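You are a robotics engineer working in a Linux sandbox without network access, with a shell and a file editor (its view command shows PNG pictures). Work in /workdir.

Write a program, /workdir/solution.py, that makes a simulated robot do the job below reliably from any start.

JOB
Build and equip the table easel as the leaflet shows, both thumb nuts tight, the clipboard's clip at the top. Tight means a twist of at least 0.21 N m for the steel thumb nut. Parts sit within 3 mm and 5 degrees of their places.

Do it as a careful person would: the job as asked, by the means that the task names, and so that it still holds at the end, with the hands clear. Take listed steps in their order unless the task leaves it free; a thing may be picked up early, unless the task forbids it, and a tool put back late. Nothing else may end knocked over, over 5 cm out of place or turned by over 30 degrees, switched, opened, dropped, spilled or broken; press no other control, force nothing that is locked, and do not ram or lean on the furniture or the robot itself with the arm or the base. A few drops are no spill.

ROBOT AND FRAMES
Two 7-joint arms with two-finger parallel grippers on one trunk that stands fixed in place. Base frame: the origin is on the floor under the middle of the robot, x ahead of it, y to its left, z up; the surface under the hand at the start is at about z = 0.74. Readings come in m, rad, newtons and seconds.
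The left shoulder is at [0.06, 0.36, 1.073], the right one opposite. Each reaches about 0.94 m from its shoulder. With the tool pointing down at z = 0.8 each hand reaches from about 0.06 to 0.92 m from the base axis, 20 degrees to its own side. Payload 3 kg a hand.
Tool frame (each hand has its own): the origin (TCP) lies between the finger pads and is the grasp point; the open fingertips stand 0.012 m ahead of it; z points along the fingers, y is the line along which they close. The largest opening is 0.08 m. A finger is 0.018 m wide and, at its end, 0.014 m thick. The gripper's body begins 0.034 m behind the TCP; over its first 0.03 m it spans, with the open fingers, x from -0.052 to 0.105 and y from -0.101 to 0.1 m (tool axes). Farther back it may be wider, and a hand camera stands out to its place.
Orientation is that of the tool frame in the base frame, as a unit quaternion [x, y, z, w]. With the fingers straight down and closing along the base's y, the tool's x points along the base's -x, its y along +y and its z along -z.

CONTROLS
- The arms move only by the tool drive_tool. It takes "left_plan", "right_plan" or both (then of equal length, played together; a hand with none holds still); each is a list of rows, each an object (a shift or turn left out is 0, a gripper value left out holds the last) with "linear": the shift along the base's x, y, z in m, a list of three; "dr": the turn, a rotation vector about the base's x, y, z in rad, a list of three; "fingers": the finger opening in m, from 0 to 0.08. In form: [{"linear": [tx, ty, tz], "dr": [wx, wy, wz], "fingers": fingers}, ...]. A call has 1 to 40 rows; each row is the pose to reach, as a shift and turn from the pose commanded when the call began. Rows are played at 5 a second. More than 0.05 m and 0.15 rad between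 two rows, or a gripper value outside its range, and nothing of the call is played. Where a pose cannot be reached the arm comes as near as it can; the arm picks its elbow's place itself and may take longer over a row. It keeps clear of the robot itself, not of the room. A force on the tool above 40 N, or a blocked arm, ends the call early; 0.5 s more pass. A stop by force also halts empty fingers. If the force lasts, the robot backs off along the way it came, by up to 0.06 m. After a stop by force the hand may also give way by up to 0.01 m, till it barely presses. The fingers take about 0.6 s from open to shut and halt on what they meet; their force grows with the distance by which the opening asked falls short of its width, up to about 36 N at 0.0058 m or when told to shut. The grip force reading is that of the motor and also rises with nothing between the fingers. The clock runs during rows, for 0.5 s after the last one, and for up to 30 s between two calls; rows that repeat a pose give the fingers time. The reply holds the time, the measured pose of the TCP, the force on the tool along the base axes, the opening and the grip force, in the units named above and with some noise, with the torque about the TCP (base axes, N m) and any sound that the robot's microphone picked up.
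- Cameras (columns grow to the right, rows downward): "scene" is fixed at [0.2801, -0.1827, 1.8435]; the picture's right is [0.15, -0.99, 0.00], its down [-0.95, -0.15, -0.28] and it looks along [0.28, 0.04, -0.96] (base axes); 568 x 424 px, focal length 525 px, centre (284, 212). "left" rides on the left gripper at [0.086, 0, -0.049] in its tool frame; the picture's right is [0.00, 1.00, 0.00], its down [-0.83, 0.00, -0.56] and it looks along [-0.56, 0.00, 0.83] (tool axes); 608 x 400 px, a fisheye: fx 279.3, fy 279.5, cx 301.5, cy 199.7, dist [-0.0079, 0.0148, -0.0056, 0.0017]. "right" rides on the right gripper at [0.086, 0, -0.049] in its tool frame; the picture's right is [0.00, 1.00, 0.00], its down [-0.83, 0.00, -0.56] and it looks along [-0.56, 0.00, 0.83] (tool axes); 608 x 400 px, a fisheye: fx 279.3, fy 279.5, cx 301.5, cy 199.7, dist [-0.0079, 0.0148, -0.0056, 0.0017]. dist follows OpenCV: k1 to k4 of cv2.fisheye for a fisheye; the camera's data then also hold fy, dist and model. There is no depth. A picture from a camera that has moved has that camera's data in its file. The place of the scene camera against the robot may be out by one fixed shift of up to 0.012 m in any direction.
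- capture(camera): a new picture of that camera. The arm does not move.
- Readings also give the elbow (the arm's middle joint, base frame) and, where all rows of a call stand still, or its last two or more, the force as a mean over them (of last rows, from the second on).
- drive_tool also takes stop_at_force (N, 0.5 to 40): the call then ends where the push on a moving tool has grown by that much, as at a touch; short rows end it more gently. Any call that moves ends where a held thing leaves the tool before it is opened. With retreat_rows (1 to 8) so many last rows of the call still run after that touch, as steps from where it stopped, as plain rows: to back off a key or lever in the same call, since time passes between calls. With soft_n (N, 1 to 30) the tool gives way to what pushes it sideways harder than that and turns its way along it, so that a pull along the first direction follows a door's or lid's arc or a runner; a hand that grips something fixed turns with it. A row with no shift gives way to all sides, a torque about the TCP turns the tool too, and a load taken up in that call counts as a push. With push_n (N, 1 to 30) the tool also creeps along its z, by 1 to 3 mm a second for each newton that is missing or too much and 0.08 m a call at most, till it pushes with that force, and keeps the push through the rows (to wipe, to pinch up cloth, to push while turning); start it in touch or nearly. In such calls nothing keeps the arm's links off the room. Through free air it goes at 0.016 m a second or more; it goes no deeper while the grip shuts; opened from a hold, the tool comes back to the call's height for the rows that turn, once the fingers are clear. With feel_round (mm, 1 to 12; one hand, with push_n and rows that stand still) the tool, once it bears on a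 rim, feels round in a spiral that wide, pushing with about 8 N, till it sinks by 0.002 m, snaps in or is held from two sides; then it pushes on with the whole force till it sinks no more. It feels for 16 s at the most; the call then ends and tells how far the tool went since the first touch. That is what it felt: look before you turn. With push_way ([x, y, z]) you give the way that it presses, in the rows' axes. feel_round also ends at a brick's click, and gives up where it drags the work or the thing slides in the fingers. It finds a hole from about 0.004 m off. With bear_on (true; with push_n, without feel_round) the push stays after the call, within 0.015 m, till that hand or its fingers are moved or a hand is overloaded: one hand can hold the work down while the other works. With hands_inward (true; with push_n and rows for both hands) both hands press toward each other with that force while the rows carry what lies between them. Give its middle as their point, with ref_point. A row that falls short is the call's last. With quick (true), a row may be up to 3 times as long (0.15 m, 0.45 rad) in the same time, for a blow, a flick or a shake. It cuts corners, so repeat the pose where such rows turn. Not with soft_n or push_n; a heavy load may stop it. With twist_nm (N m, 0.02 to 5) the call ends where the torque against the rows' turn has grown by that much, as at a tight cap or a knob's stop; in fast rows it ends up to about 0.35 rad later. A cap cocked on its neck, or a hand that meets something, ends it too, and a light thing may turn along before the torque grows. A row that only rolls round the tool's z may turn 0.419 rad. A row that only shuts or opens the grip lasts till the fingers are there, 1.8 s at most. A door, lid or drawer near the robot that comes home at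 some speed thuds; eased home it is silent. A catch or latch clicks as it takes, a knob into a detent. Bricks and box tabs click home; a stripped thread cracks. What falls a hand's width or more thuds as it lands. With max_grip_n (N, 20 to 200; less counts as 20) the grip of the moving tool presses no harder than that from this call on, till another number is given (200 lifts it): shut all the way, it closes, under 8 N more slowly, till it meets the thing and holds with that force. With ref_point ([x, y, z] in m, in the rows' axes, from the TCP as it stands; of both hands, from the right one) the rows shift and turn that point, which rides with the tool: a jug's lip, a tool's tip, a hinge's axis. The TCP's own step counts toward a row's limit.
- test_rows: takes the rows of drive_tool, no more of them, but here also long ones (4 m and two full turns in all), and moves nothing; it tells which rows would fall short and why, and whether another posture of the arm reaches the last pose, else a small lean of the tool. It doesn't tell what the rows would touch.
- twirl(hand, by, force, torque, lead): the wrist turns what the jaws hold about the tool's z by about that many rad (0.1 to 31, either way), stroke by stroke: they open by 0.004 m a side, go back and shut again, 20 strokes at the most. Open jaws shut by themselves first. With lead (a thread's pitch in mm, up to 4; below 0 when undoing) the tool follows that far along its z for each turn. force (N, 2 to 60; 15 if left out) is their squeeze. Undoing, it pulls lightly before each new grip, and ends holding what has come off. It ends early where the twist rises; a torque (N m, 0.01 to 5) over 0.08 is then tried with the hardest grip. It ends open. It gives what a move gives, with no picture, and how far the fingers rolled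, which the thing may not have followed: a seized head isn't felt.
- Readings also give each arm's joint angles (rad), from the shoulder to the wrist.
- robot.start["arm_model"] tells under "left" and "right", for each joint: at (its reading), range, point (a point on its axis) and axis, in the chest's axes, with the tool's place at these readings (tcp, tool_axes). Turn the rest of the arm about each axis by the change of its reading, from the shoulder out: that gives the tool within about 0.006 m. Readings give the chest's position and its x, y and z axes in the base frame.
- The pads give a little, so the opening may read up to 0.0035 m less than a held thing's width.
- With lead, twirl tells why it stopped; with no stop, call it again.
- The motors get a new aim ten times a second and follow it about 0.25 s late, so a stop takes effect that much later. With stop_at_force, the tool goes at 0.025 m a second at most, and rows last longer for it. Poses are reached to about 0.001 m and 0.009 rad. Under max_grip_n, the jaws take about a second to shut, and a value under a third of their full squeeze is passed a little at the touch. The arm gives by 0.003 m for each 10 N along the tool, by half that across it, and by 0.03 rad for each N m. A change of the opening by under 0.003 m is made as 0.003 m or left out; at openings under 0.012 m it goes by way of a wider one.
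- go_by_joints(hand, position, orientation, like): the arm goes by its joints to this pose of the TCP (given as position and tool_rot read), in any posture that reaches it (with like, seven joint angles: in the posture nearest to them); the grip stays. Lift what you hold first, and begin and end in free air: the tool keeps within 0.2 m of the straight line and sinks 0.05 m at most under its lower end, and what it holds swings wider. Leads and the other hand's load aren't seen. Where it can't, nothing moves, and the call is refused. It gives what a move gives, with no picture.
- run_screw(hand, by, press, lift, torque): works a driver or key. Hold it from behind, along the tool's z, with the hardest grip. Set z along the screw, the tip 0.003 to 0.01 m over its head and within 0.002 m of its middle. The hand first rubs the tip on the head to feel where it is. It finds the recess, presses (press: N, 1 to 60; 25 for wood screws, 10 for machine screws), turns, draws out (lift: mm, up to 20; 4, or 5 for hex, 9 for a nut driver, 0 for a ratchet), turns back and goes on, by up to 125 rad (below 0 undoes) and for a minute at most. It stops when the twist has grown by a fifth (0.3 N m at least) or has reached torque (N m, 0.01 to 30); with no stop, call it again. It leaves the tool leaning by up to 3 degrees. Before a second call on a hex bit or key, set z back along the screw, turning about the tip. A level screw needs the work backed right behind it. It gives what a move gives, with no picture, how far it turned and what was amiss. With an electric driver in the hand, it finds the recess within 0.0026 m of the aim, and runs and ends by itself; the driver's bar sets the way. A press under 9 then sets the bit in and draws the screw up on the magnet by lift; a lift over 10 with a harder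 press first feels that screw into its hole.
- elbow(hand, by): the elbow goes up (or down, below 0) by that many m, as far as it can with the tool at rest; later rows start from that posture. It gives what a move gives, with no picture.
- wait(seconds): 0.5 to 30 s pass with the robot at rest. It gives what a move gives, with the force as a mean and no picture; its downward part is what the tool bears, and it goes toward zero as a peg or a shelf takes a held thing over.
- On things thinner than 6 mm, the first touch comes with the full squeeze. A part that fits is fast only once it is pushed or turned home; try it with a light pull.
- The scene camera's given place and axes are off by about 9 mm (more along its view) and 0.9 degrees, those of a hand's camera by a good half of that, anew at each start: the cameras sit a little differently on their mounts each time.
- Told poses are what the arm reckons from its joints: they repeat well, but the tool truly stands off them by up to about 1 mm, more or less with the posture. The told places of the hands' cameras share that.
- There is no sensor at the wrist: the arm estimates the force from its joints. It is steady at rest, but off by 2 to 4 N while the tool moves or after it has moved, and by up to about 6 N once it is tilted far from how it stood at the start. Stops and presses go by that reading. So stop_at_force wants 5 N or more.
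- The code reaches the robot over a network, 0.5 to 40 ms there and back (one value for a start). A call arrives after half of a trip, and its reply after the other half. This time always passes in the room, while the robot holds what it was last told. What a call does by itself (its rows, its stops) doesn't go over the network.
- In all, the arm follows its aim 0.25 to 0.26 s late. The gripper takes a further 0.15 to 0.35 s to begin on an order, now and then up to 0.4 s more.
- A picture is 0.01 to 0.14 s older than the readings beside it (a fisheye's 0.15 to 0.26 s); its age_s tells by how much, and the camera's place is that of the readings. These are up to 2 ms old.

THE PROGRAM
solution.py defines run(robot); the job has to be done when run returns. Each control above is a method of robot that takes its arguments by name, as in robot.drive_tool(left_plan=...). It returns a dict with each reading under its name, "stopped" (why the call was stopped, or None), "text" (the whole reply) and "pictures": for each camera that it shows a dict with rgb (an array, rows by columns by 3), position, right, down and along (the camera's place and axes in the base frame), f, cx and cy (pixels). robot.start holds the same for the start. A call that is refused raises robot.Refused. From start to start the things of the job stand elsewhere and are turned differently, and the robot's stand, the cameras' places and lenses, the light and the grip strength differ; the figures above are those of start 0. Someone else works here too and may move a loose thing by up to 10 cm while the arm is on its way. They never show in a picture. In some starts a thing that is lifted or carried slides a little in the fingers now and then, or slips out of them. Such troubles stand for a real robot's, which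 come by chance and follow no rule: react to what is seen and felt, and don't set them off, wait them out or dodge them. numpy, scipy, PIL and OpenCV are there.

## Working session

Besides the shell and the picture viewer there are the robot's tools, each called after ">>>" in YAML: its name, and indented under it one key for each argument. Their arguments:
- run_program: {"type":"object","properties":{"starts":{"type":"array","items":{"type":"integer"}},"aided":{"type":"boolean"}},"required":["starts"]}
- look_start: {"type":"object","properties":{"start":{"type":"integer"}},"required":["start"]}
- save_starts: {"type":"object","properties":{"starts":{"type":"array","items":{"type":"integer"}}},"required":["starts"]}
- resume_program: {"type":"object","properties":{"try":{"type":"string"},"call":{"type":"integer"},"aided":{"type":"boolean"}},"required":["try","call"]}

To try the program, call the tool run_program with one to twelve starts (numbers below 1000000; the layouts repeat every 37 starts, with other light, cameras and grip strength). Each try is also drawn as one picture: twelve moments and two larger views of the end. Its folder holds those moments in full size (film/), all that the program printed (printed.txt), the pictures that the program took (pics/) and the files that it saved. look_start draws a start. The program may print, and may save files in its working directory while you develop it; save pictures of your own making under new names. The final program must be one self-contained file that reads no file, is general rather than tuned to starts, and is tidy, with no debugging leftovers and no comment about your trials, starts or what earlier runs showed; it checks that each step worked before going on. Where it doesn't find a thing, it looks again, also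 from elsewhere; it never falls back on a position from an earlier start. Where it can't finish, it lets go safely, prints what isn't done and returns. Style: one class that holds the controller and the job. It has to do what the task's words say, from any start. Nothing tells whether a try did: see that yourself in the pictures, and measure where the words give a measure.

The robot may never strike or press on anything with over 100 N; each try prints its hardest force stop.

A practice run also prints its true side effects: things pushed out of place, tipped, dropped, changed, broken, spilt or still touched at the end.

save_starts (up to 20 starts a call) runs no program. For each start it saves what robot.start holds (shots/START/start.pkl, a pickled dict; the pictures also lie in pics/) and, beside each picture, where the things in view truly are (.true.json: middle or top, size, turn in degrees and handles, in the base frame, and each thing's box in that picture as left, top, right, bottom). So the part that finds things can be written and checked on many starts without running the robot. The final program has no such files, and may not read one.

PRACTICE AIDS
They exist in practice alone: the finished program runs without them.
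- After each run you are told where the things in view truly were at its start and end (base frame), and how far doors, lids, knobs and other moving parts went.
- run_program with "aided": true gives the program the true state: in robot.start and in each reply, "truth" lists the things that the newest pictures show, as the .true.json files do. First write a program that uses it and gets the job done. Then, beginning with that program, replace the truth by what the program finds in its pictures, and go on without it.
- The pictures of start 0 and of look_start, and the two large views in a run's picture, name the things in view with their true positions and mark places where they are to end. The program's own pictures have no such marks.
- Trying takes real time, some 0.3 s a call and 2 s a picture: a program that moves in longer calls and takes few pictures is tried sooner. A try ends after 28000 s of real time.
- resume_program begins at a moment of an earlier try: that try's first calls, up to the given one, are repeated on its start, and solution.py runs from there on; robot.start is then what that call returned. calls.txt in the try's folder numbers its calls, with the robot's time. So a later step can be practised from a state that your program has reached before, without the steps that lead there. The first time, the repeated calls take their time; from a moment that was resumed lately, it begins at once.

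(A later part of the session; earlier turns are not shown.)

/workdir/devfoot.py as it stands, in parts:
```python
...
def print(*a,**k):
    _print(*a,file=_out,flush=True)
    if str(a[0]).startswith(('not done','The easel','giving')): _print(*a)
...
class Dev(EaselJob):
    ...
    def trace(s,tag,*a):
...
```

View /workdir/v/m1.png

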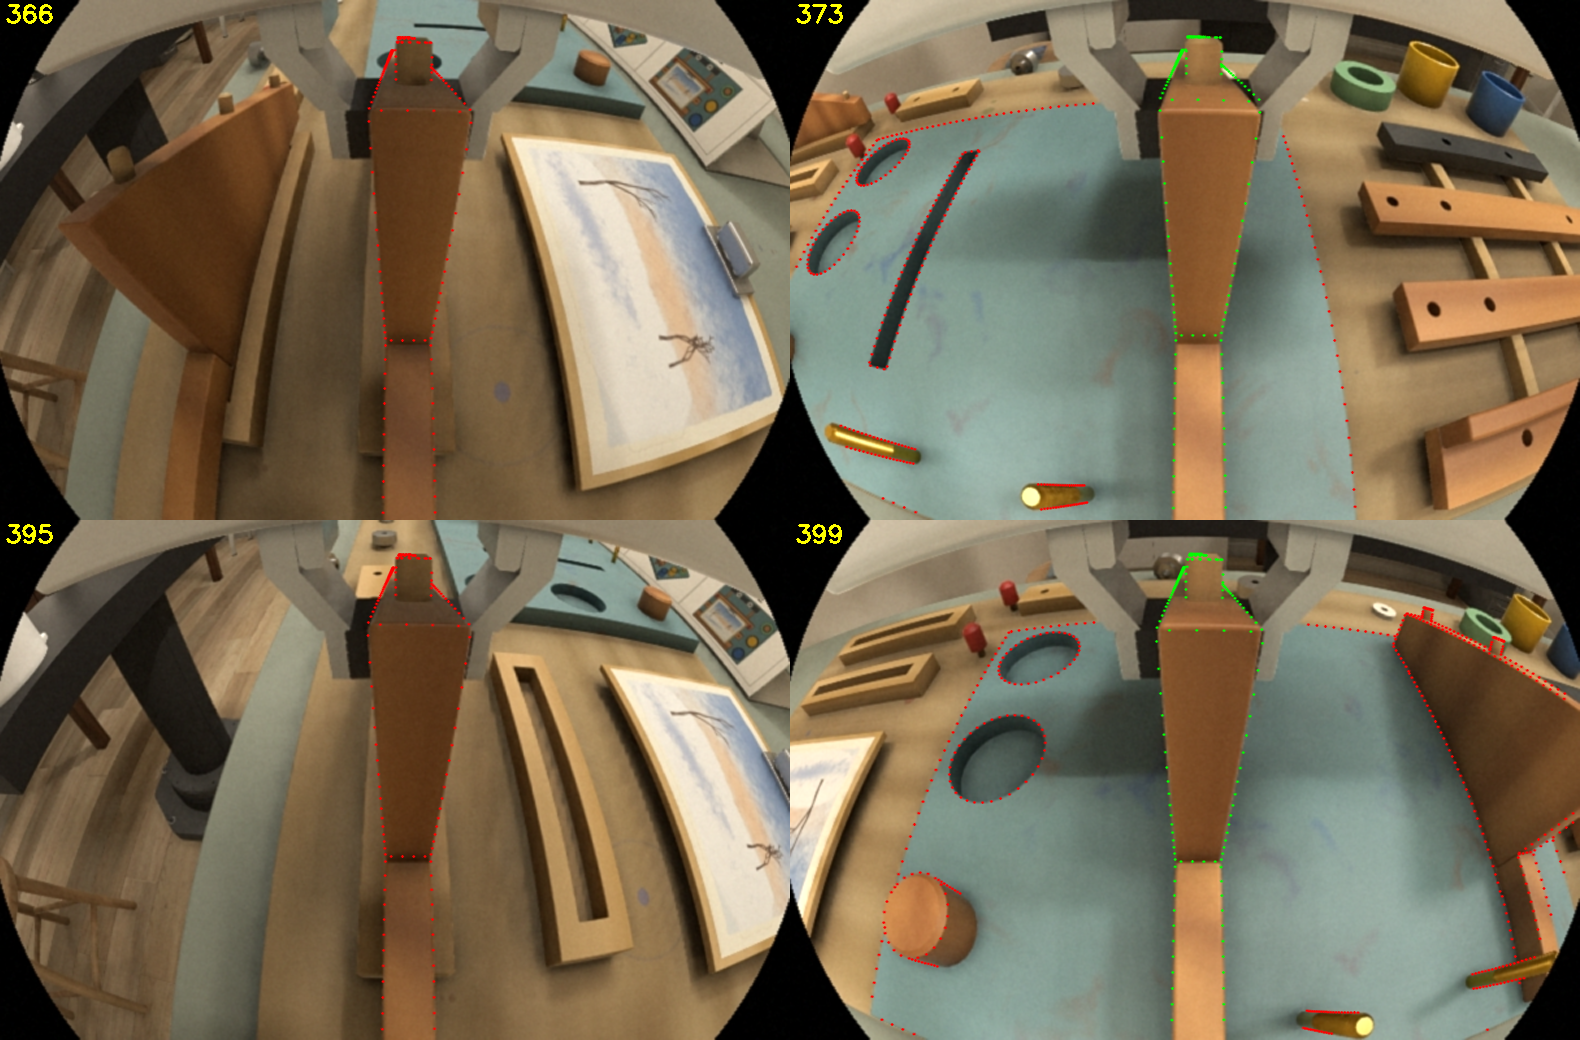

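```bash
cd /workdir && cat > t.py <<'E'
import glob,re,numpy as np,sys
np.set_printoptions(precision=1,suppress=True,linewidth=200)
kind=sys.argv[1]
for f in sorted(glob.glob('runs/0'+(sys.argv[2] if len(sys.argv)>2 else '2[678]')+'*')):
    p=f+'/trace.txt' if glob.glob(f+'/trace.txt') else f+'/printed.txt'
    cur=None; prev=None
    for l in open(p):
        m=re.match(r'\s+\[(\d+)\] (.{9,}?) sup ([\d.]+) n (\d+) d \[([^\]]*)\]',l)
        if m:
            tag=m[2].strip(); d=np.array(m[5].split(),float)
            if tag=='load' and prev==kind and cur is None: cur=dict(n=m[1],dx=[],ev=[])
            if tag=='load' and cur is not None and not cur['ev']: cur['dx'].append(d[0])
            if tag not in('load','easel'): prev=tag
            if tag=='load': prev=None
        m=re.match(r'\s+\[(\d+)\] (after|felt|seated|sits) \[([^\]]*)\]',l)
        if m and cur is not None:
            d=np.array(m[3].split(),float)
            cur['ev'].append(m[2][0]+str(d[:3]) if m[2]!='after' else 'a%.0f'%d[2])
        if cur is not None and (l.startswith(('==','trouble')) or 'shelve' in l):
            if cur['ev']: print(f[5:],cur['n'],np.array(cur['dx']),' '.join(cur['ev']).replace('  ',' ').replace('[ ','['))
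            cur=None
E
python t.py cheek
```

```text
026_start0 49 [ 0.1 -0. ] a9 a8 f[2. -2.7 -0.4] s[-0.2 -0.2 0.3] s[-0.3 -0. -0.6]
026_start0 66 [ 0.1 -0.1  0.   0.  -0. ] a-0 s[0.3 0.6 -0.4] s[0.3 0.2 1. ]
026_start0 349 [ 0.1 -0. ] a0 s[-0.1 0.  0.2] s[-0.4 0.1 0.1]
026_start0 365 [-0.] a0 s[-0.4 -0.4 0.3] s[0.3 -0.3 0.3]
026_start0 379 [-0.1 -0. ] a-1 s[0.3 -0. -0.6] s[-0.  0.1 0.2]
026_start0 508 [ 0.  0. -0.] a1 s[-0.4 -0.4 0.4] s[-0.3 -0.3 0.2]
026_start14 64 [-0.4  0.1 -0.  -0.  -0.  -0. ] a8 a8 f[1.8 2.5 -1.3] s[-0.1 0.3 -1.3] s[-0.4 0.1 -0.2]
026_start14 90 [0.  0.1] a9 a1 s[-0.2 0.1 -0.2] s[-0.2 0.1 -0.4]
026_start14 549 [ 0.1 -0.1] a-0 s[0. 0.1 0.2] s[-0.2 -0.1 0.2]
026_start14 588 [0.1 0.1 0. ] a-0 s[-0.3 -0.3 -0.4] s[-0.2 -0.1 -0.3]
026_start16 117 [-0.6  1.   0.2] a7 a-0 s[-0.5 0. -0.2] s[0.2 0.3 0.1]
026_start16 135 [-0.2  0. ] a9 a8 f[-1.2 -0.5 -0.4] s[-1.5 -0.2 -0.5] s[-0.9 -0.3 -0.2]
026_start16 560 [0.1] a-0 s[0.1 0.2 -0.1] s[-0.2 0.5 0.2]
026_start16 574 [0.2 0. ] a-0 s[0.1 0.4 0.1] s[-0.2 0.8 0.2]
026_start16 590 [0. 0.] a-0 s[0.1 0.2 -0.1] s[-0.2 0.3 0.6]
026_start16 808 [ 0. -0.] a7 a1 s[0.1 -0.2 0.5] s[-0.4 -0.1 -0. ]
026_start20 75 [-0.6 -0.4 -0.1] a9 a9 f[-3. -0. -1.1] s[-3.3 0.1 -0.8] a10 a10 f[-0.2 0.1 -0.7] s[-2.4 0.2 -0.7] s[-0.3 0. -0.5]
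026_start20 102 [-0.1 -0.3  0.1] a7 a-0 s[-0.2 0.4 -0.1] s[0.1 0.2 -0.5]
026_start20 411 [ 0.1 -0. ] a0 s[-0.3 0.1 0.1] s[-0.6 0.1 0.3]
026_start20 427 [ 0.1 -0. ] a-0 s[-0.4 0.4 0.1] s[-0.2 0.5 -0.1]
026_start20 443 [0.] a0 s[0.1 0.3 0.2] s[-0.1 0.7 0.7]
026_start6 59 [-0.4  0.1] a8 a0 s[0.2 0.3 -0.3] s[-0.3 0.3 -0.1]
026_start6 75 [-0.7  0.5  0. ] a7 a7 f[-0.8 0.2 -1.3] s[-0.6 -0.2 -1.3] s[-0.3 -0.1 -0.2]
026_start6 523 [0. 0.] a0 s[-0.1 -0.3 0.1] s[-0.3 0.  0.3]
026_start6 539 [-0.] a0 s[0.5 0.1 0.3] s[0.3 0.2 0.2]
026_start6 569 [-0.2  0.1] a-1 s[0.3 -0.1 -0.7] s[-0.3 0.3 0.1]
026_start9 180 [-0.7 -0.3  0.1] a11 a10 f[-3.8 -0.  3.5] s[-1.4 -0.1 3.8] a8 a8 f[-0.2 0.2 0.3] s[0.4 0.1 0.1] s[0.2 0. -0.1]
026_start9 209 [0.2 0.1] a8 a7 f[-5.3 -0.2 -1.1] s[-1.5 -0.1 -0.8] s[-0.9 -0.1 -0.6]
026_start9 578 [ 0.  0.  0. -0.  0.] a-0 s[0.2 -0.2 -0. ] s[0.2 -0.2 0.1]
026_start9 601 [0.1] a0 s[0.2 -0.3 0. ] s[0.1 -0.1 0.2]
026_start9 615 [-0.] a-0 s[0.1 -0.6 -0.1] s[0.2 -0.5 0.2]
027_start38 56 [-0.1  0.2 -0. ] a-0 s[0.1 0.5 -0. ] s[-0.4 0.2 -0.2]
027_start38 73 [-0.2 -0. ] a9 a7 f[-1.3 1.1 -2.6] s[-1.  0.3 0.1] s[-0.8 0.5 -0.2]
027_start38 559 [0.1 0. ] a0 s[-0.2 0.4 0.1] s[-0.4 0.5 0.3]
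027_start38 575 [-0.2 -0.   0. ] a-0 s[0.2 0.1 -0.3] s[-0.4 -0.1 -0.3]
027_start38 609 [-0.1] a-0 s[0.4 0.2 -0.2] s[0.3 0.4 0.4]
027_start40 59 [-0.5 -0. ] a8 a7 f[-1.1 3.2 -1.6] s[-0.5 0.3 -1.5] s[-0.3 0.1 -0.2]
027_start40 76 [0.1 0.1] a-0 s[-0.1 -0.1 -0.2] s[-0.  0.1 -0.3]
027_start40 450 [0.1] a0 s[0.5 0.2 0.1] s[0.3 0.5 0.4]
027_start40 464 [0.1] a0 s[0.3 -0.4 0.2] s[0.1 -0.2 0.3]
027_start40 494 [-0.5  0. ] a-0 s[0.1 -0.5 0. ] s[-0.1 -0.1 0.2]
027_start43 51 [-0.4  0.1 -0.  -0.  -0.   0. ] a-0 s[-0.1 0.4 -0.1] s[-0.4 0.5 0.5]
027_start43 74 [-0.1  0.3  0.1] a-0 s[-0.3 0.4 -0.6] s[-0.8 0.4 -0.9]
027_start43 527 [0.1 0. ] a0 s[-0. -0.5 -0. ] s[-0.2 -0.2 0.5]
027_start43 543 [ 0.2 -0. ] a-0 s[0.4 -0.2 0.2] s[0.4 0.2 0.3]
027_start43 583 [0.] a-0 s[-0.4 0.1 -0. ] s[-0.3 0.3 0.3]
027_start51 56 [-0.3 -0.1] a9 a8 f[0.3 2.5 -1.2] s[-0.3 0.5 -1.3] s[-0.3 0.5 -0.2]
027_start51 73 [-0.4  0.7  0.1] a-1 s[0. -0.1 -0.3] s[-0.1 0.1 -0.5]
027_start53 129 [0.1 0.6] a0 s[-0.3 0.1 0.3] s[0.3 0. 0.3]
027_start53 144 [-0.2  0.2] a9 a9 f[-0.8 0.1 -0.3] s[-0.7 0.1 -0.5] s[-0.3 0.2 -0.3]
027_start53 530 [0. 0.] a0 s[-0.1 -0.  0.2] s[-0.5 0.2 0.4]
027_start53 546 [0.1 0. ] a0 s[-0.1 0.1 0.1] s[-0.3 0.2 0.1]
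027_start53 562 [0.1] a0 s[0.1 -0.  0.1] s[-0.2 0.2 0.5]
027_start57 59 [-0.9 -0.1  0.3  0.2] a9 a9 f[-1.8 0.1 -0.4] s[-0.1 0.  0.5] s[-0.4 0.2 -0.4]
027_start57 80 [0.2 0.2 0.1] a-0 s[0.3 0.4 -0.3] s[0.1 0.4 0.2]
027_start57 386 [ 0.1  0.  -0. ] a0 s[0. -0.2 0.1] s[0. 0.1 0.3]
027_start57 404 [0.1] a0 s[0.2 0.2 0.2] s[0. 0.3 0.1]
027_start57 418 [0.1 0. ] a-1 s[-0.3 0.2 -0.3] s[-0.3 0.4 -0. ]
028_start41 53 [0.2 0.4 0. ] a9 a9 f[-1.3 0.4 -0.2] s[-1.1 0.2 -0.1] s[-0.7 0.2 0.7]
028_start41 72 [ 0.3 -0.1  0.   0.1] a8 a-0 s[0.2 0.3 -0.3] s[0.2 0.2 -0.1]
028_start41 470 [ 0. -0.] a-0 s[-0.3 0.3 -0.2] s[-0.6 0.3 0.1]
028_start41 486 [-0. -0.] a-0 s[0.3 0.1 -0.3] s[0.5 0.2 0.1]
028_start41 502 [-0.  -0.1] a-0 s[-0.1 0.1 -0.3] s[-0.2 0.2 0.1]
028_start50 60 [ 1.1 -0.8  0.1  0.3 -0.1] a1 s[0.6 0.5 0.4] s[0.  0.5 -0.4]
028_start50 81 [-0.7  0.2] a8 a-1 s[-0.2 0.5 -0.6] s[-0.1 0.4 -0.6]
028_start50 377 [0.2 0.  0.  0.  0. ] a0 s[0.2 -0.3 0.4] s[0.1 -0.1 0.3]
028_start50 400 [0.2] a0 s[0.6 -0.2 -0.2] s[0.4 0.2 0.4]
028_start50 414 [-0. -0. -0.] a-0 s[0.3 -0.5 -0.5] s[0.3 0.2 0.7]
028_start52 366 [-1.1 -0.5 -0.7 -0.3] a11 a10 f[-4.9 -1.1 3.8] s[-3.7 0.4 5.2] a11 a10 f[-1.1 1.2 1.4] s[0.1 0.6 0.9] s[-0.  0.2 -0. ]
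028_start52 395 [-1.7  1.8  0.1] a9 a8 f[-1.2 0.5 0.6] s[-1.4 0.6 0.5] s[-0.5 0. -0.3]
028_start52 782 [0. 0. 0.] a0 s[-0.2 0.6 0.5] s[0.1 0.4 0.2]
028_start52 800 [-0. -0.] a0 s[-0.  0.1 0.1] s[-0.2 -0.1 -0.1]
028_start52 832 [ 0. -0.] a-0 s[0.2 0.1 -0.2] s[-0.2 0.3 0.1]
028_start52 912 [-0.1] a-0 s[0.3 0.1 -0.4] s[-0.3 0.1 -0.3] s[-0.3 -0.1 -0. ]
028_start58 146 [-0.4 -0. ] a0 s[-0.3 -0.2 -0.2] s[-0.3 -0.2 -0.1]
028_start58 161 [-0.4  0.1] a-1 s[0.3 -0.2 -0.8] s[-0.3 -0.1 -0.3]
028_start62 51 [-0.3  0.1 -0. ] a8 a0 s[-0.1 0.  0.2] s[-0.4 0. -0.2]
028_start62 69 [0.  0.1] a-0 s[-0.1 0.1 -0.3] s[-0.1 0.1 -0.7]
028_start62 515 [0.1 0. ] a0 s[0.3 -0.4 0.3] s[-0. -0.3 0.1]
028_start62 554 [0. 0. 0.] a-1 s[-0. -0.5 -0.5] s[0.1 -0.3 -0.3]
028_start88 70 [-0.7  0.1 -0. ] a8 a-0 s[-0.3 0.1 -0.2] s[-0.2 0.1 -0. ]
028_start88 88 [-0.4  0.1  0.1] a8 a7 f[-2.6 4.8 -1.3] s[-0.5 0.5 -1. ] s[0.1 0.5 -0.5]
028_start88 523 [-0.  0.] a0 s[0.4 0.1 0.1] s[0.3 0.2 0.1]
028_start88 589 [0.1] a-1 s[-0. -0.4 -0.2] s[-0.1 -0.5 -0.1]
028_start90 136 [-1.3  0.1  0. ] a9 a9 f[-0.2 -0.3 -0.6] s[-2.2 -0.1 -1. ] s[0.1 0.1 -0.1]
028_start90 155 [-0.2 -0. ] a9 a7 f[-3.3 0. -2.1] s[-0.2 0.1 -1.1] s[0.1 0.1 0.1]
028_start90 565 [0.1 0. ] a0 s[0.1 -0.1 0.1] s[-0.2 -0.1 0.2]
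028_start90 581 [0.1 0. ] a0 s[0.1 -0.1 0.3] s[0.1 0.2 0.3]
028_start90 597 [0.1] a-1 s[0.5 -0.3 -0.2] s[0.2 -0.2 0.2]
028_start94 93 [-0.4 -0.6] a9 a6 f[2.4 0.6 4.8] s[4.6 0.5 6.4] a10 a10 f[-2.9 0.2 -0. ] s[-3.2 0.3 -0.4] a10 a9 f[-2.5 0.5 -0.6] s[-2.  0.2 -0.7] s[-1. -0. -0.4]
028_start94 126 [-0.3 -0.   0. ] a8 a-0 s[-2.2 0.9 0.2] s[-0.  0.5 -0.6]
028_start94 554 [0.1 0. ] a0 s[0.4 -0.3 0. ] s[0.4 -0.2 0.3]
028_start94 570 [0.2 0.1] a0 s[0.2 -0.2 0.1] s[-0.3 -0.  0.3]
028_start94 586 [0.] a-1 s[-0.1 -0.4 -0.1] s[-0.2 -0.2 0.4]
```

```bash
cd /workdir; ls; wc -l src/*; cat ed.py; cat build.py
```

```text
ba.py
base.py
build.py
cam.py
corr0.pkl
corr1.pkl
dev.py
devfoot.py
dr.sh
dry.py
e1.py
e2.py
e3.py
e4.py
e5.py
e9.py
ed.py
ev.sh
fake.py
hv.py
j1.py
j2.py
j3.py
j4.py
lg.py
m_clip.py
m_fing.py
m_hold.py
m_plate.py
m_things.py
metro.py
metro2.py
nuts.py
o4.txt
orth.py
pics
pr.sh
rows.py
runs
shots
solution.py
src
src_bak1
src_bak2
src_bak3
src_bak4
src_bak5
src_bak6
st.py
start0
stats.py
sv.py
t.py
t10.py
t11.py
t12.py
t13.py
t14.py
t15.py
t2.py
t3.py
t4.py
t5.py
t6.py
t7.py
t8.py
t9.py
tab.py
tab2.py
tr.py
v
vt.py
x1.py
x2.py
x3.py
x_survey.py
zv.py
   219 src/a_geom.py
   120 src/b_parts.py
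   244 src/c_vision.py
   112 src/c_vision2.py
   128 src/d_arm.py
    87 src/d_grips.py
    45 src/d_stances.py
   340 src/e_control.py
   404 src/f_handle.py
   309 src/g_arrange.py
   133 src/h_job.py
  2141 total
def _p(f): return '/workdir/src/'+f+('' if f.endswith('.py') else '.py')
def sub(f,a,b):
    s=open(_p(f)).read(); assert s.count(a)==1,(f,s.count(a),a); open(_p(f),'w').write(s.replace(a,b))
def swap(f,start,end,new):
    s=open(_p(f)).read(); a=s.index(start); b=s.index(end,a+1) if end else len(s)
    open(_p(f),'w').write(s[:a]+new+s[b:])
import sys,glob,base64
fs=sorted(glob.glob('/workdir/src/*.py')); src=''
for f in fs:
    t=open(f).read().rstrip()+'\n'
    src+=t if not src else ('\n' if t.startswith('    ') else '\n\n')+t
for f in sys.argv[1:]:
    if f.endswith('.pkl'): src+='\nSTATE=%r\n'%base64.b64encode(open(f,'rb').read()).decode()
    else: src+=open(f).read()
open('/workdir/solution.py','w').write(src); compile(src,'solution.py','exec'); print(src.count('\n'),'lines')
```

```bash
cd /workdir; cat src/g_arrange.py
```

```text
    # ------------------------------------------------------------ making room

    def above(self, level, *without):
        """The solids that rise above a level of the stand, given in millimetres."""
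        return [s for s in self.solids(*without) if s.corners[:, 2].max() > self.stand[2, 3] + (level + 2.5) * MM]

    def loose(self, *kinds):
        return [thing for thing in self.things if not thing.joint and thing.kind in kinds]

    def rests(self, thing):
        """The free ones among the places that are set aside for a thing."""
        poses = [self.stand @ T for kind, T in RACKED + RESTS if kind == thing.kind]
        return [T for T in poses if distance(thing.kind, shift(z=2 * MM) @ T, self.solids(thing)) > 0.2 * MM]

    def spots(self, thing, keep_off=(), on_plate=True):
        """Free places for a thing, as pairs of its pose and the room round it."""
        model = SHAPES[thing.kind]
        if thing.kind in ("cheek", "clipboard"):
            return [(T, 0.03) for T in self.rests(thing)]
        rim = np.vstack([model.edges[:, :3], [(0, 0, 0)]]) * (1, 1, 0)
        half = np.abs(rim).max(0) / MM + 4
        home = moved(self.stand, PLATE.solids[:1])
        fields = [(self.stand, MAT, (-210, 130), (-487, 412), home + list(keep_off))]
        if thing.kind not in ROUND:
            fields.append((self.stand, -6, (-100, 125), (247 - half[1], 287 + half[1]), keep_off))
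        elif on_plate:
            holes = [box((-71, 71), (y - 7, y + 7), (0, 1)) for y in (-70, 70)] + [box((-104, 24), (-190, -138), (0, 1))]
            fields.append((self.plate, 0, (-112, 70), (-198, 122), moved(self.plate, holes)))
        found = []
        for frame, level, xs, ys, extra in fields:
            places = grid(np.arange(xs[0] + half[0], xs[1] - half[0], 12), np.arange(ys[0] + half[1], ys[1] - half[1], 12), [level]) * MM
            room = room_around(frame, self.above(level, thing) + list(extra))(places[:, None] + rim).min(1)
            inside = np.minimum(places[:, :2] / MM - (xs[0], ys[0]) - half[:2], (xs[1], ys[1]) - half[:2] - places[:, :2] / MM).min(1)
            found += [(frame @ pose(at), min(gap, 0.035, (20 + edge) * MM)) for at, gap, edge in zip(places, room, inside) if gap > 8 * MM]
        return found

    def stretch(self, arms, kind, poses):
        """How far the nearest of the arms has to stretch for its plainest grip on a part at each of the poses."""
        grip = min(GRIPS[kind], key=lambda grip: grip.cost)
        return np.min([posture(arm, poses @ grip.T).stretch for arm in arms], 0)

    def shelve(self, thing, takers, accept, keep_off=(), on_plate=True):
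        """Moves a thing to a free spot that passes a test, within easy reach of one of the takers.  Tells whether it did.

        It ends upright if it can, else on its side.
        """
        givers = [arm for arm in self.arms if arm.load is thing] or [arm for arm in self.arms if self.plan(thing, thing.T, arms=[arm])]
        spots = self.spots(thing, keep_off, on_plate)
        if not givers or not spots:
            return False
        poses = np.array([T for T, _ in spots])
        costs = norm((poses - thing.T)[:, :2, 3], axis=1) - 8 * np.array([room for _, room in spots])
        costs += sum(8 * np.maximum(self.stretch(arms, thing.kind, poses) - 0.65, 0) for arms in (givers, takers))
        for tilts in SETTLING.get(thing.kind, [(0, 0)]) if thing.T[2, 2] < 0.95 else [(0, 0)]:
            cost = costs.copy()
            for heading in np.arange(32 if any(tilts) else 16) * 135 * DEG:
                spot = rest = best = poses[cost.argmin()]
                cost[norm((poses - best)[:, :2, 3], axis=1) < 0.03] += 10
                if any(tilts):
                    spot, rest = (resting(thing.kind, turn(z=heading) @ turn(y=a * DEG), best[:3, 3], best[2, 3]) for a in tilts)
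                plan = self.plan(thing, spot, arms=givers)
                if plan and accept(rest):
                    self.trace("shelve", thing.kind, plan.arm.name, mm(inv(self.stand) @ spot), mm(plan.grip.T @ DOWN), rest)
                    self.set_down(plan)
                    return True
        return False

    def relay(self, thing, seat):
        """Sets a thing down where and how a hand can take it to its seat; a nut on its side, where it can be righted.

        Failing that it goes to where both hands can take it.
        """
        def handy(rest):
            if thing.kind == "nut" and rest[2, 2] < 0.5:
                middle = apply(rest, middle_of("nut"))
                leaning = (resting("nut", turn(z=a) @ turn(y=24 * DEG), middle, middle[2] - 13.8 * MM) for a in np.arange(4) * np.pi / 2)
                return any(self.plan(thing, goal, rest) for goal in leaning)
            rolls = grid(*[(-3 * MM, 3 * MM)] * 2, [0]) if rest[2, 2] < 0.5 else np.zeros((1, 3))
            return all(self.plan(thing, seat, pose(roll) @ rest) for roll in rolls)

        def in_the_open(rest):
            return all(self.plan(thing, rest, rest, [arm]) for arm in self.arms)

        return (self.shelve(thing, [arm for arm in self.arms if self.plan(thing, seat, seat, [arm])] or self.arms, handy)
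                or not in_the_open(thing.T) and self.shelve(thing, self.arms, in_the_open))

    def drag(self, thing):
        """Draws a flat thing to where it can be gripped.  Tells whether it did."""
        model, solids = SHAPES[thing.kind], self.solids(thing)
        headings = np.arange(0, 360, 22.5) * DEG if thing.kind in ROUND else [np.pi]
        for length, heading in grid(np.arange(0.02, 0.18, 0.015), headings):
            way = length * self.stand[:3, :3] @ (np.cos(heading), np.sin(heading), 0)
            stages = [pose(share * way + 2 * MM * UP) for share in np.linspace(0, 1, 8)]
            if any(distance(thing.kind, T @ thing.T, solids) < 0.3 * MM for T in stages[1:]):
                continue
            end = pose(way) @ thing.T
            if thing.kind in ROUND and abs(floor_under(end[:3, 3], solids, 0.003) - end[2, 3]) > 2 * MM:
                continue
            if not all(self.plan(thing, T, T) for T in (pose(0.75 * way) @ thing.T, end)):
                continue
            options = [(strain(arm, np.array(stages) @ thing.T @ hold.T).max() + 0.3 * hold.cost, arm, hold)
                       for arm in self.arms for hold in DRAGS[thing.kind]]
            for cost, arm, hold in sorted(options, key=lambda option: option[0]):
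                tool, own = thing.T @ hold.T, moved(thing.T, model.solids)
                if np.isfinite(cost) and all(leeway(arm, T @ tool, hold.width, solids + moved(T @ shift(z=-MM), own)) >= 0 for T in stages):
                    self.trace("drag", thing.kind, arm.name, way, mm(hold.T @ DOWN))
                    self.pull(arm, thing, hold, way)
                    return True
        return False

    def pull(self, arm, thing, hold, way):
        """Pinches a thing or presses on it, and slides it along a way."""
        self.travel(arm, thing.T @ hold.T @ shift(z=-0.03), 0.03)
        self.check_place(thing, arm)
        self.go(arm, thing.T @ hold.T @ shift(z=-0.008), stride=8 * MM, rest=4, fingers=hold.width)
        if hold.width:
            self.creep(arm, thing.T @ hold.T)
            self.set_fingers(arm, 0, max_grip_n=20)
            start = shift(z=1.5 * MM) @ arm.tool
        else:
            start = shift(z=-2.5 * MM) @ thing.T @ hold.T
        self.go(arm, start, pose(way) @ start, stride=4 * MM)
        if hold.width:
            self.release(arm, hold.width)
        else:
            self.go(arm, shift(z=0.03) @ arm.tool, stride=8 * MM)
            self.set_fingers(arm, 0.03)
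        self.lay(thing, pose(way) @ thing.T)
        self.check_place(thing, arm)

    def unblock(self, thing):
        """Makes a thing grippable: drags it clear or moves a neighbour away.  Tells whether it did."""
        if thing.kind in DRAGS and self.drag(thing):
            return True
        around = moved(thing.T, [cylinder(35, (0, 1))])
        for other in sorted(self.loose(*ROUND, "bar", "slat"), key=lambda other: norm((other.T - thing.T)[:3, 3]))[:6]:
            def helps(*spots):
                added = [Record(kind=other.kind, T=spot, seat=None, joint=None) for spot in spots]
                return self.supposing(self.plate, lambda: self.plan(thing, thing.T, without=[other]), added)

            if other is not thing and helps() and self.shelve(other, self.arms, helps, around, on_plate=False):
                return True
        return False

    def stand_up(self, peg):
        """Stands a lying peg on the end of an empty holder, beside which the hand can come down flat.

        The peg may have to be relaid first.  Tells whether it was moved.
        """
        for rest in self.rests(peg)[:1]:
            plan = self.plan(peg, rest)
            if not plan:
                return self.relay(peg, rest)
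            self.trace("shelve", "peg up", plan.arm.name, mm(inv(self.stand) @ rest), mm(plan.grip.T @ DOWN), rest)
            self.set_down(plan)
            return True
        return False

    def rescue(self, joint):
        """Moves a peg that lies or hangs on an edge, or a thing that the joint's part would shut in.  Tells whether it did."""
        def grippable(thing, spot, joints):
            parts = [Record(kind=one.kind, T=self.seat_of(one), seat=None, joint=None) for one in joints]
            return self.supposing(self.plate, lambda: self.plan(thing, spot, spot), parts)

        pegs = self.loose("peg")
        if joint.kind != "cheek" and any(self.stand_up(peg) for peg in pegs if peg.T[2, 2] < 0.5):
            return True
        things = [peg for peg in pegs if peg.T[2, 2] > 0.98 and peg.T[2, 3] - floor_under(peg.T[:3, 3], self.solids(peg), 0.012) > 3 * MM]
        if joint.hosts and joint.kind not in ROUND:
            things += [thing for thing in self.loose(*ROUND) if not grippable(thing, thing.T, [joint])]
        coming = [one for one in JOINTS if one.kind not in ROUND and not self.mounted(one.name)]
        return any(self.shelve(thing, self.arms, lambda spot: grippable(thing, spot, coming), on_plate=False) for thing in things)

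    # ------------------------------------------------------------ moving the plate

    def survey_stances(self):
        """For each stance of the plate, what it costs to slide it there and how many loose things lie there."""
        fixed = moved(self.stand, STAND.solids[1:])
        fixed += [s for thing in self.things if thing.seat is None and thing.kind not in ROUND
                  for s in moved(thing.T, SHAPES[thing.kind].solids)]
        rims = np.einsum("...ij,pj->...pi", STANCES[..., :2, :2], PLATE_RIM[:, :2]) + STANCES[..., None, :2, 3]
        margin = room_around(self.stand, fixed)(rims).min(-1)
        crowd = sum(in_plate_way(STANCES, inv(self.stand) @ thing.T, thing.kind) for thing in self.loose(*ROUND) if thing.seat is None)
        toll = 0.3 + (7 * MM / (margin + 1e-5)) ** 3 + 0.3 * crowd
        borne = np.all((STANCES[..., 0, :] @ PLATE_LOADS.T) > -195 * MM, -1)
        toll[(margin < 2 * MM) | ~borne] = np.inf
        cost = np.full(toll.shape, np.inf)
        cost[nearest_stance(inv(self.stand) @ self.plate)] = 0
        for _ in range(100):
            cost = np.minimum(cost, ndimage.grey_erosion(cost, structure=-STRIDES, mode="constant", cval=np.inf) + toll)
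        return Record(cost=cost, crowd=crowd, margin=margin)

    def overreach(self, joint, plates, arms=None):
        """The stretch that a joint asks for with the plate at these poses; the clamp's parts ask for that of the nuts."""
        joints = NUT_JOINTS if joint.kind in ("bar", "washer", "nut") else [joint]
        return np.max([self.stretch(arms or self.arms, one.kind, plates @ one.seat) for one in joints], 0)

    def supposing(self, plate, test, added=()):
        """The result of a test with the plate standing at a pose, and with some things added."""
        present, things = self.plate, self.things
        self.things = things + list(added)
        self.set_plate(plate)
        result = test()
        self.things = things
        self.set_plate(present)
        return result

    def bring_in_reach(self, joint, accept, arms=None):
        """Slides the plate to the handiest stance in which a joint is within reach and that passes a test."""
        found = self.survey_stances()
        stretch = self.overreach(joint, self.stand @ STANCES, arms)
        score = 0.5 * found.cost + 5 * found.crowd + 40 * norm(STANCES - np.eye(4), axis=(-1, -2)) * (joint.kind == "tape")
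        score += 4 * (np.maximum(stretch - 0.68, 0) / 0.01) ** 2 + np.where(found.margin > 6 * MM, 0, np.inf)
        for _ in range(20):
            best = np.unravel_index(score.argmin(), score.shape)
            if not np.isfinite(score[best]):
                break
            score[tuple(slice(max(0, i - 2), i + 3) for i in best)] = np.inf
            if self.supposing(self.stand @ STANCES[best], accept):
                return self.slide_plate(plate_way(found.cost, best, inv(self.stand) @ self.plate))
        raise RuntimeError(f"the {joint.name} is out of reach wherever the plate stands")

    def plate_offset(self, goal):
        """How far the plate's farthest point is from a goal."""
        return norm((apply(self.plate, PLATE_RIM) - apply(goal, PLATE_RIM))[:, :2], axis=1).max()

    def restore_plate(self):
        cost, home = self.survey_stances().cost, nearest_stance(np.eye(4))
        if not np.isfinite(cost[home]):
            raise RuntimeError("the plate has no way back")
        self.slide_plate(plate_way(cost, home, inv(self.stand) @ self.plate), 1.2 * MM)

    def clear_way(self, way):
        """Moves the loose things out of the plate's way, and washers and nuts to where they can be gripped afterwards."""
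        swept = [s for T in way for s in moved(self.stand @ T, PLATE.solids[:1])]
        end = self.stand @ way[-1]
        clamp = [Record(kind=joint.kind, T=end @ joint.seat, seat=None, joint=None) for joint in JOINTS if joint.kind in ("bar", "nut")]

        def grippable(thing, spot):
            probe = Record(kind=thing.kind)
            self.lay(probe, spot)
            later = spot if probe.seat is None else end @ probe.seat
            return self.supposing(end, lambda: self.plan(thing, later, later), clamp)

        for thing in self.loose(*ROUND):
            needed = thing.kind in ("washer", "nut")
            in_way = thing.seat is None and in_plate_way(way, inv(self.stand) @ thing.T, thing.kind).any()
            if in_way or needed and not grippable(thing, thing.T):
                joint = next(joint for joint in JOINTS if joint.kind == thing.kind and not self.mounted(joint.name))
                takers = [min(self.arms, key=lambda arm: self.stretch([arm], thing.kind, end @ joint.seat))]
                if not self.shelve(thing, takers, lambda spot: grippable(thing, spot), swept, on_plate=needed):
                    if not self.plan(thing, thing.T) and self.unblock(thing):
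                        return self.clear_way(way)
                    if in_way:
                        raise RuntimeError(f"the {thing.kind} can't be moved out of the plate's way")
                if self.lost:
                    self.find_missing()
                    return self.clear_way(way)

    def handle_for(self, way):
        """The hand and the grip, in the plate's frame, with which the plate is best slid along a way."""
        holds = [(grip.T, grip) for grip in HANDLES["plate"]]
        holds += [(thing.seat @ grip.T, grip) for thing in self.mounted() for grip in HANDLES.get(thing.kind, ())]
        plates = self.stand @ way
        options = [(grip.cost / 2 + (wrenching(way, T[:3, 3]) / 0.06) ** 2 + strain(arm, plates @ T).max(), arm, T, grip.width + 0.012)
                   for arm in self.arms for T, grip in holds]
        riders = [thing for thing in self.things if thing.seat is not None]
        own = PLATE.solids[1:] + [s for thing in riders for s in moved(thing.seat, SHAPES[thing.kind].solids)]
        others = [s for thing in self.things if thing.seat is None for s in moved(thing.T, SHAPES[thing.kind].solids)]
        for cost, arm, T, opening in sorted(options, key=lambda option: option[0]):
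            if np.isfinite(cost) and all(leeway(arm, P @ T @ shift(z=-back), opening, others + moved(P, own)) >= 0
                                         for P in [*plates[::3], plates[-1]] for back in (0, 0.015, 0.035)):
                self.trace("handle", arm.name, mm(T @ DOWN), round(wrenching(way, T[:3, 3]), 3))
                return arm, T, opening
        raise RuntimeError("the plate can't be taken hold of")

    def slide_plate(self, way, tolerance=4 * MM):
        """Slides the plate along a way, measuring it as it goes."""
        self.trace("way", len(way), mm(way[-1]))
        self.clear_way(way)
        arm, handle, opening = self.handle_for(way)
        goals = list(self.stand @ way)
        self.travel(arm, self.plate @ handle @ shift(z=-0.035), opening)
        self.measure_easel(self.look(arm))
        self.go(arm, self.plate @ handle @ shift(z=-0.02), rest=1)
        try:
            if self.creep(arm, self.plate @ handle, 8, 4 * MM) and norm((arm.tool - self.plate @ handle)[:3, 3]) > 2 * MM:
                raise RuntimeError("the hand met something at the plate")
            self.set_fingers(arm, 0, max_grip_n=200)
            height = arm.tool[2, 3]
            for stage in range(len(goals) // 5 + 6):
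                self.measure_easel(self.look(arm))
                self.trace("plate", mm(inv(self.stand) @ self.plate), arm.opening, arm.force, arm.moment)
                ahead = goals[5 * stage + 1:5 * stage + 6]
                if not ahead and self.plate_offset(goals[-1]) < tolerance:
                    break
                if self.plate_offset(goals[min(5 * stage, len(goals) - 1)]) > 0.025:
                    raise RuntimeError("the plate doesn't follow the hand")
                hold = inv(levelled(self.plate)) @ arm.tool
                tools = [shift(z=height - (goal @ hold)[2, 3]) @ goal @ hold for goal in ahead or goals[-1:]]
                rows = [T for A, B in zip([arm.tool] + tools, tools) for T in between(arm, A, B, 4 * MM, 0.02)]
                self.drive(arm, rows + rows[-1:] * 2)
                self.set_plate(arm.tool @ inv(hold))
        except RuntimeError:
            self.doubt_all()
            raise
        finally:
            self.release(arm, opening)
        self.measure_easel(self.look(arm))
```

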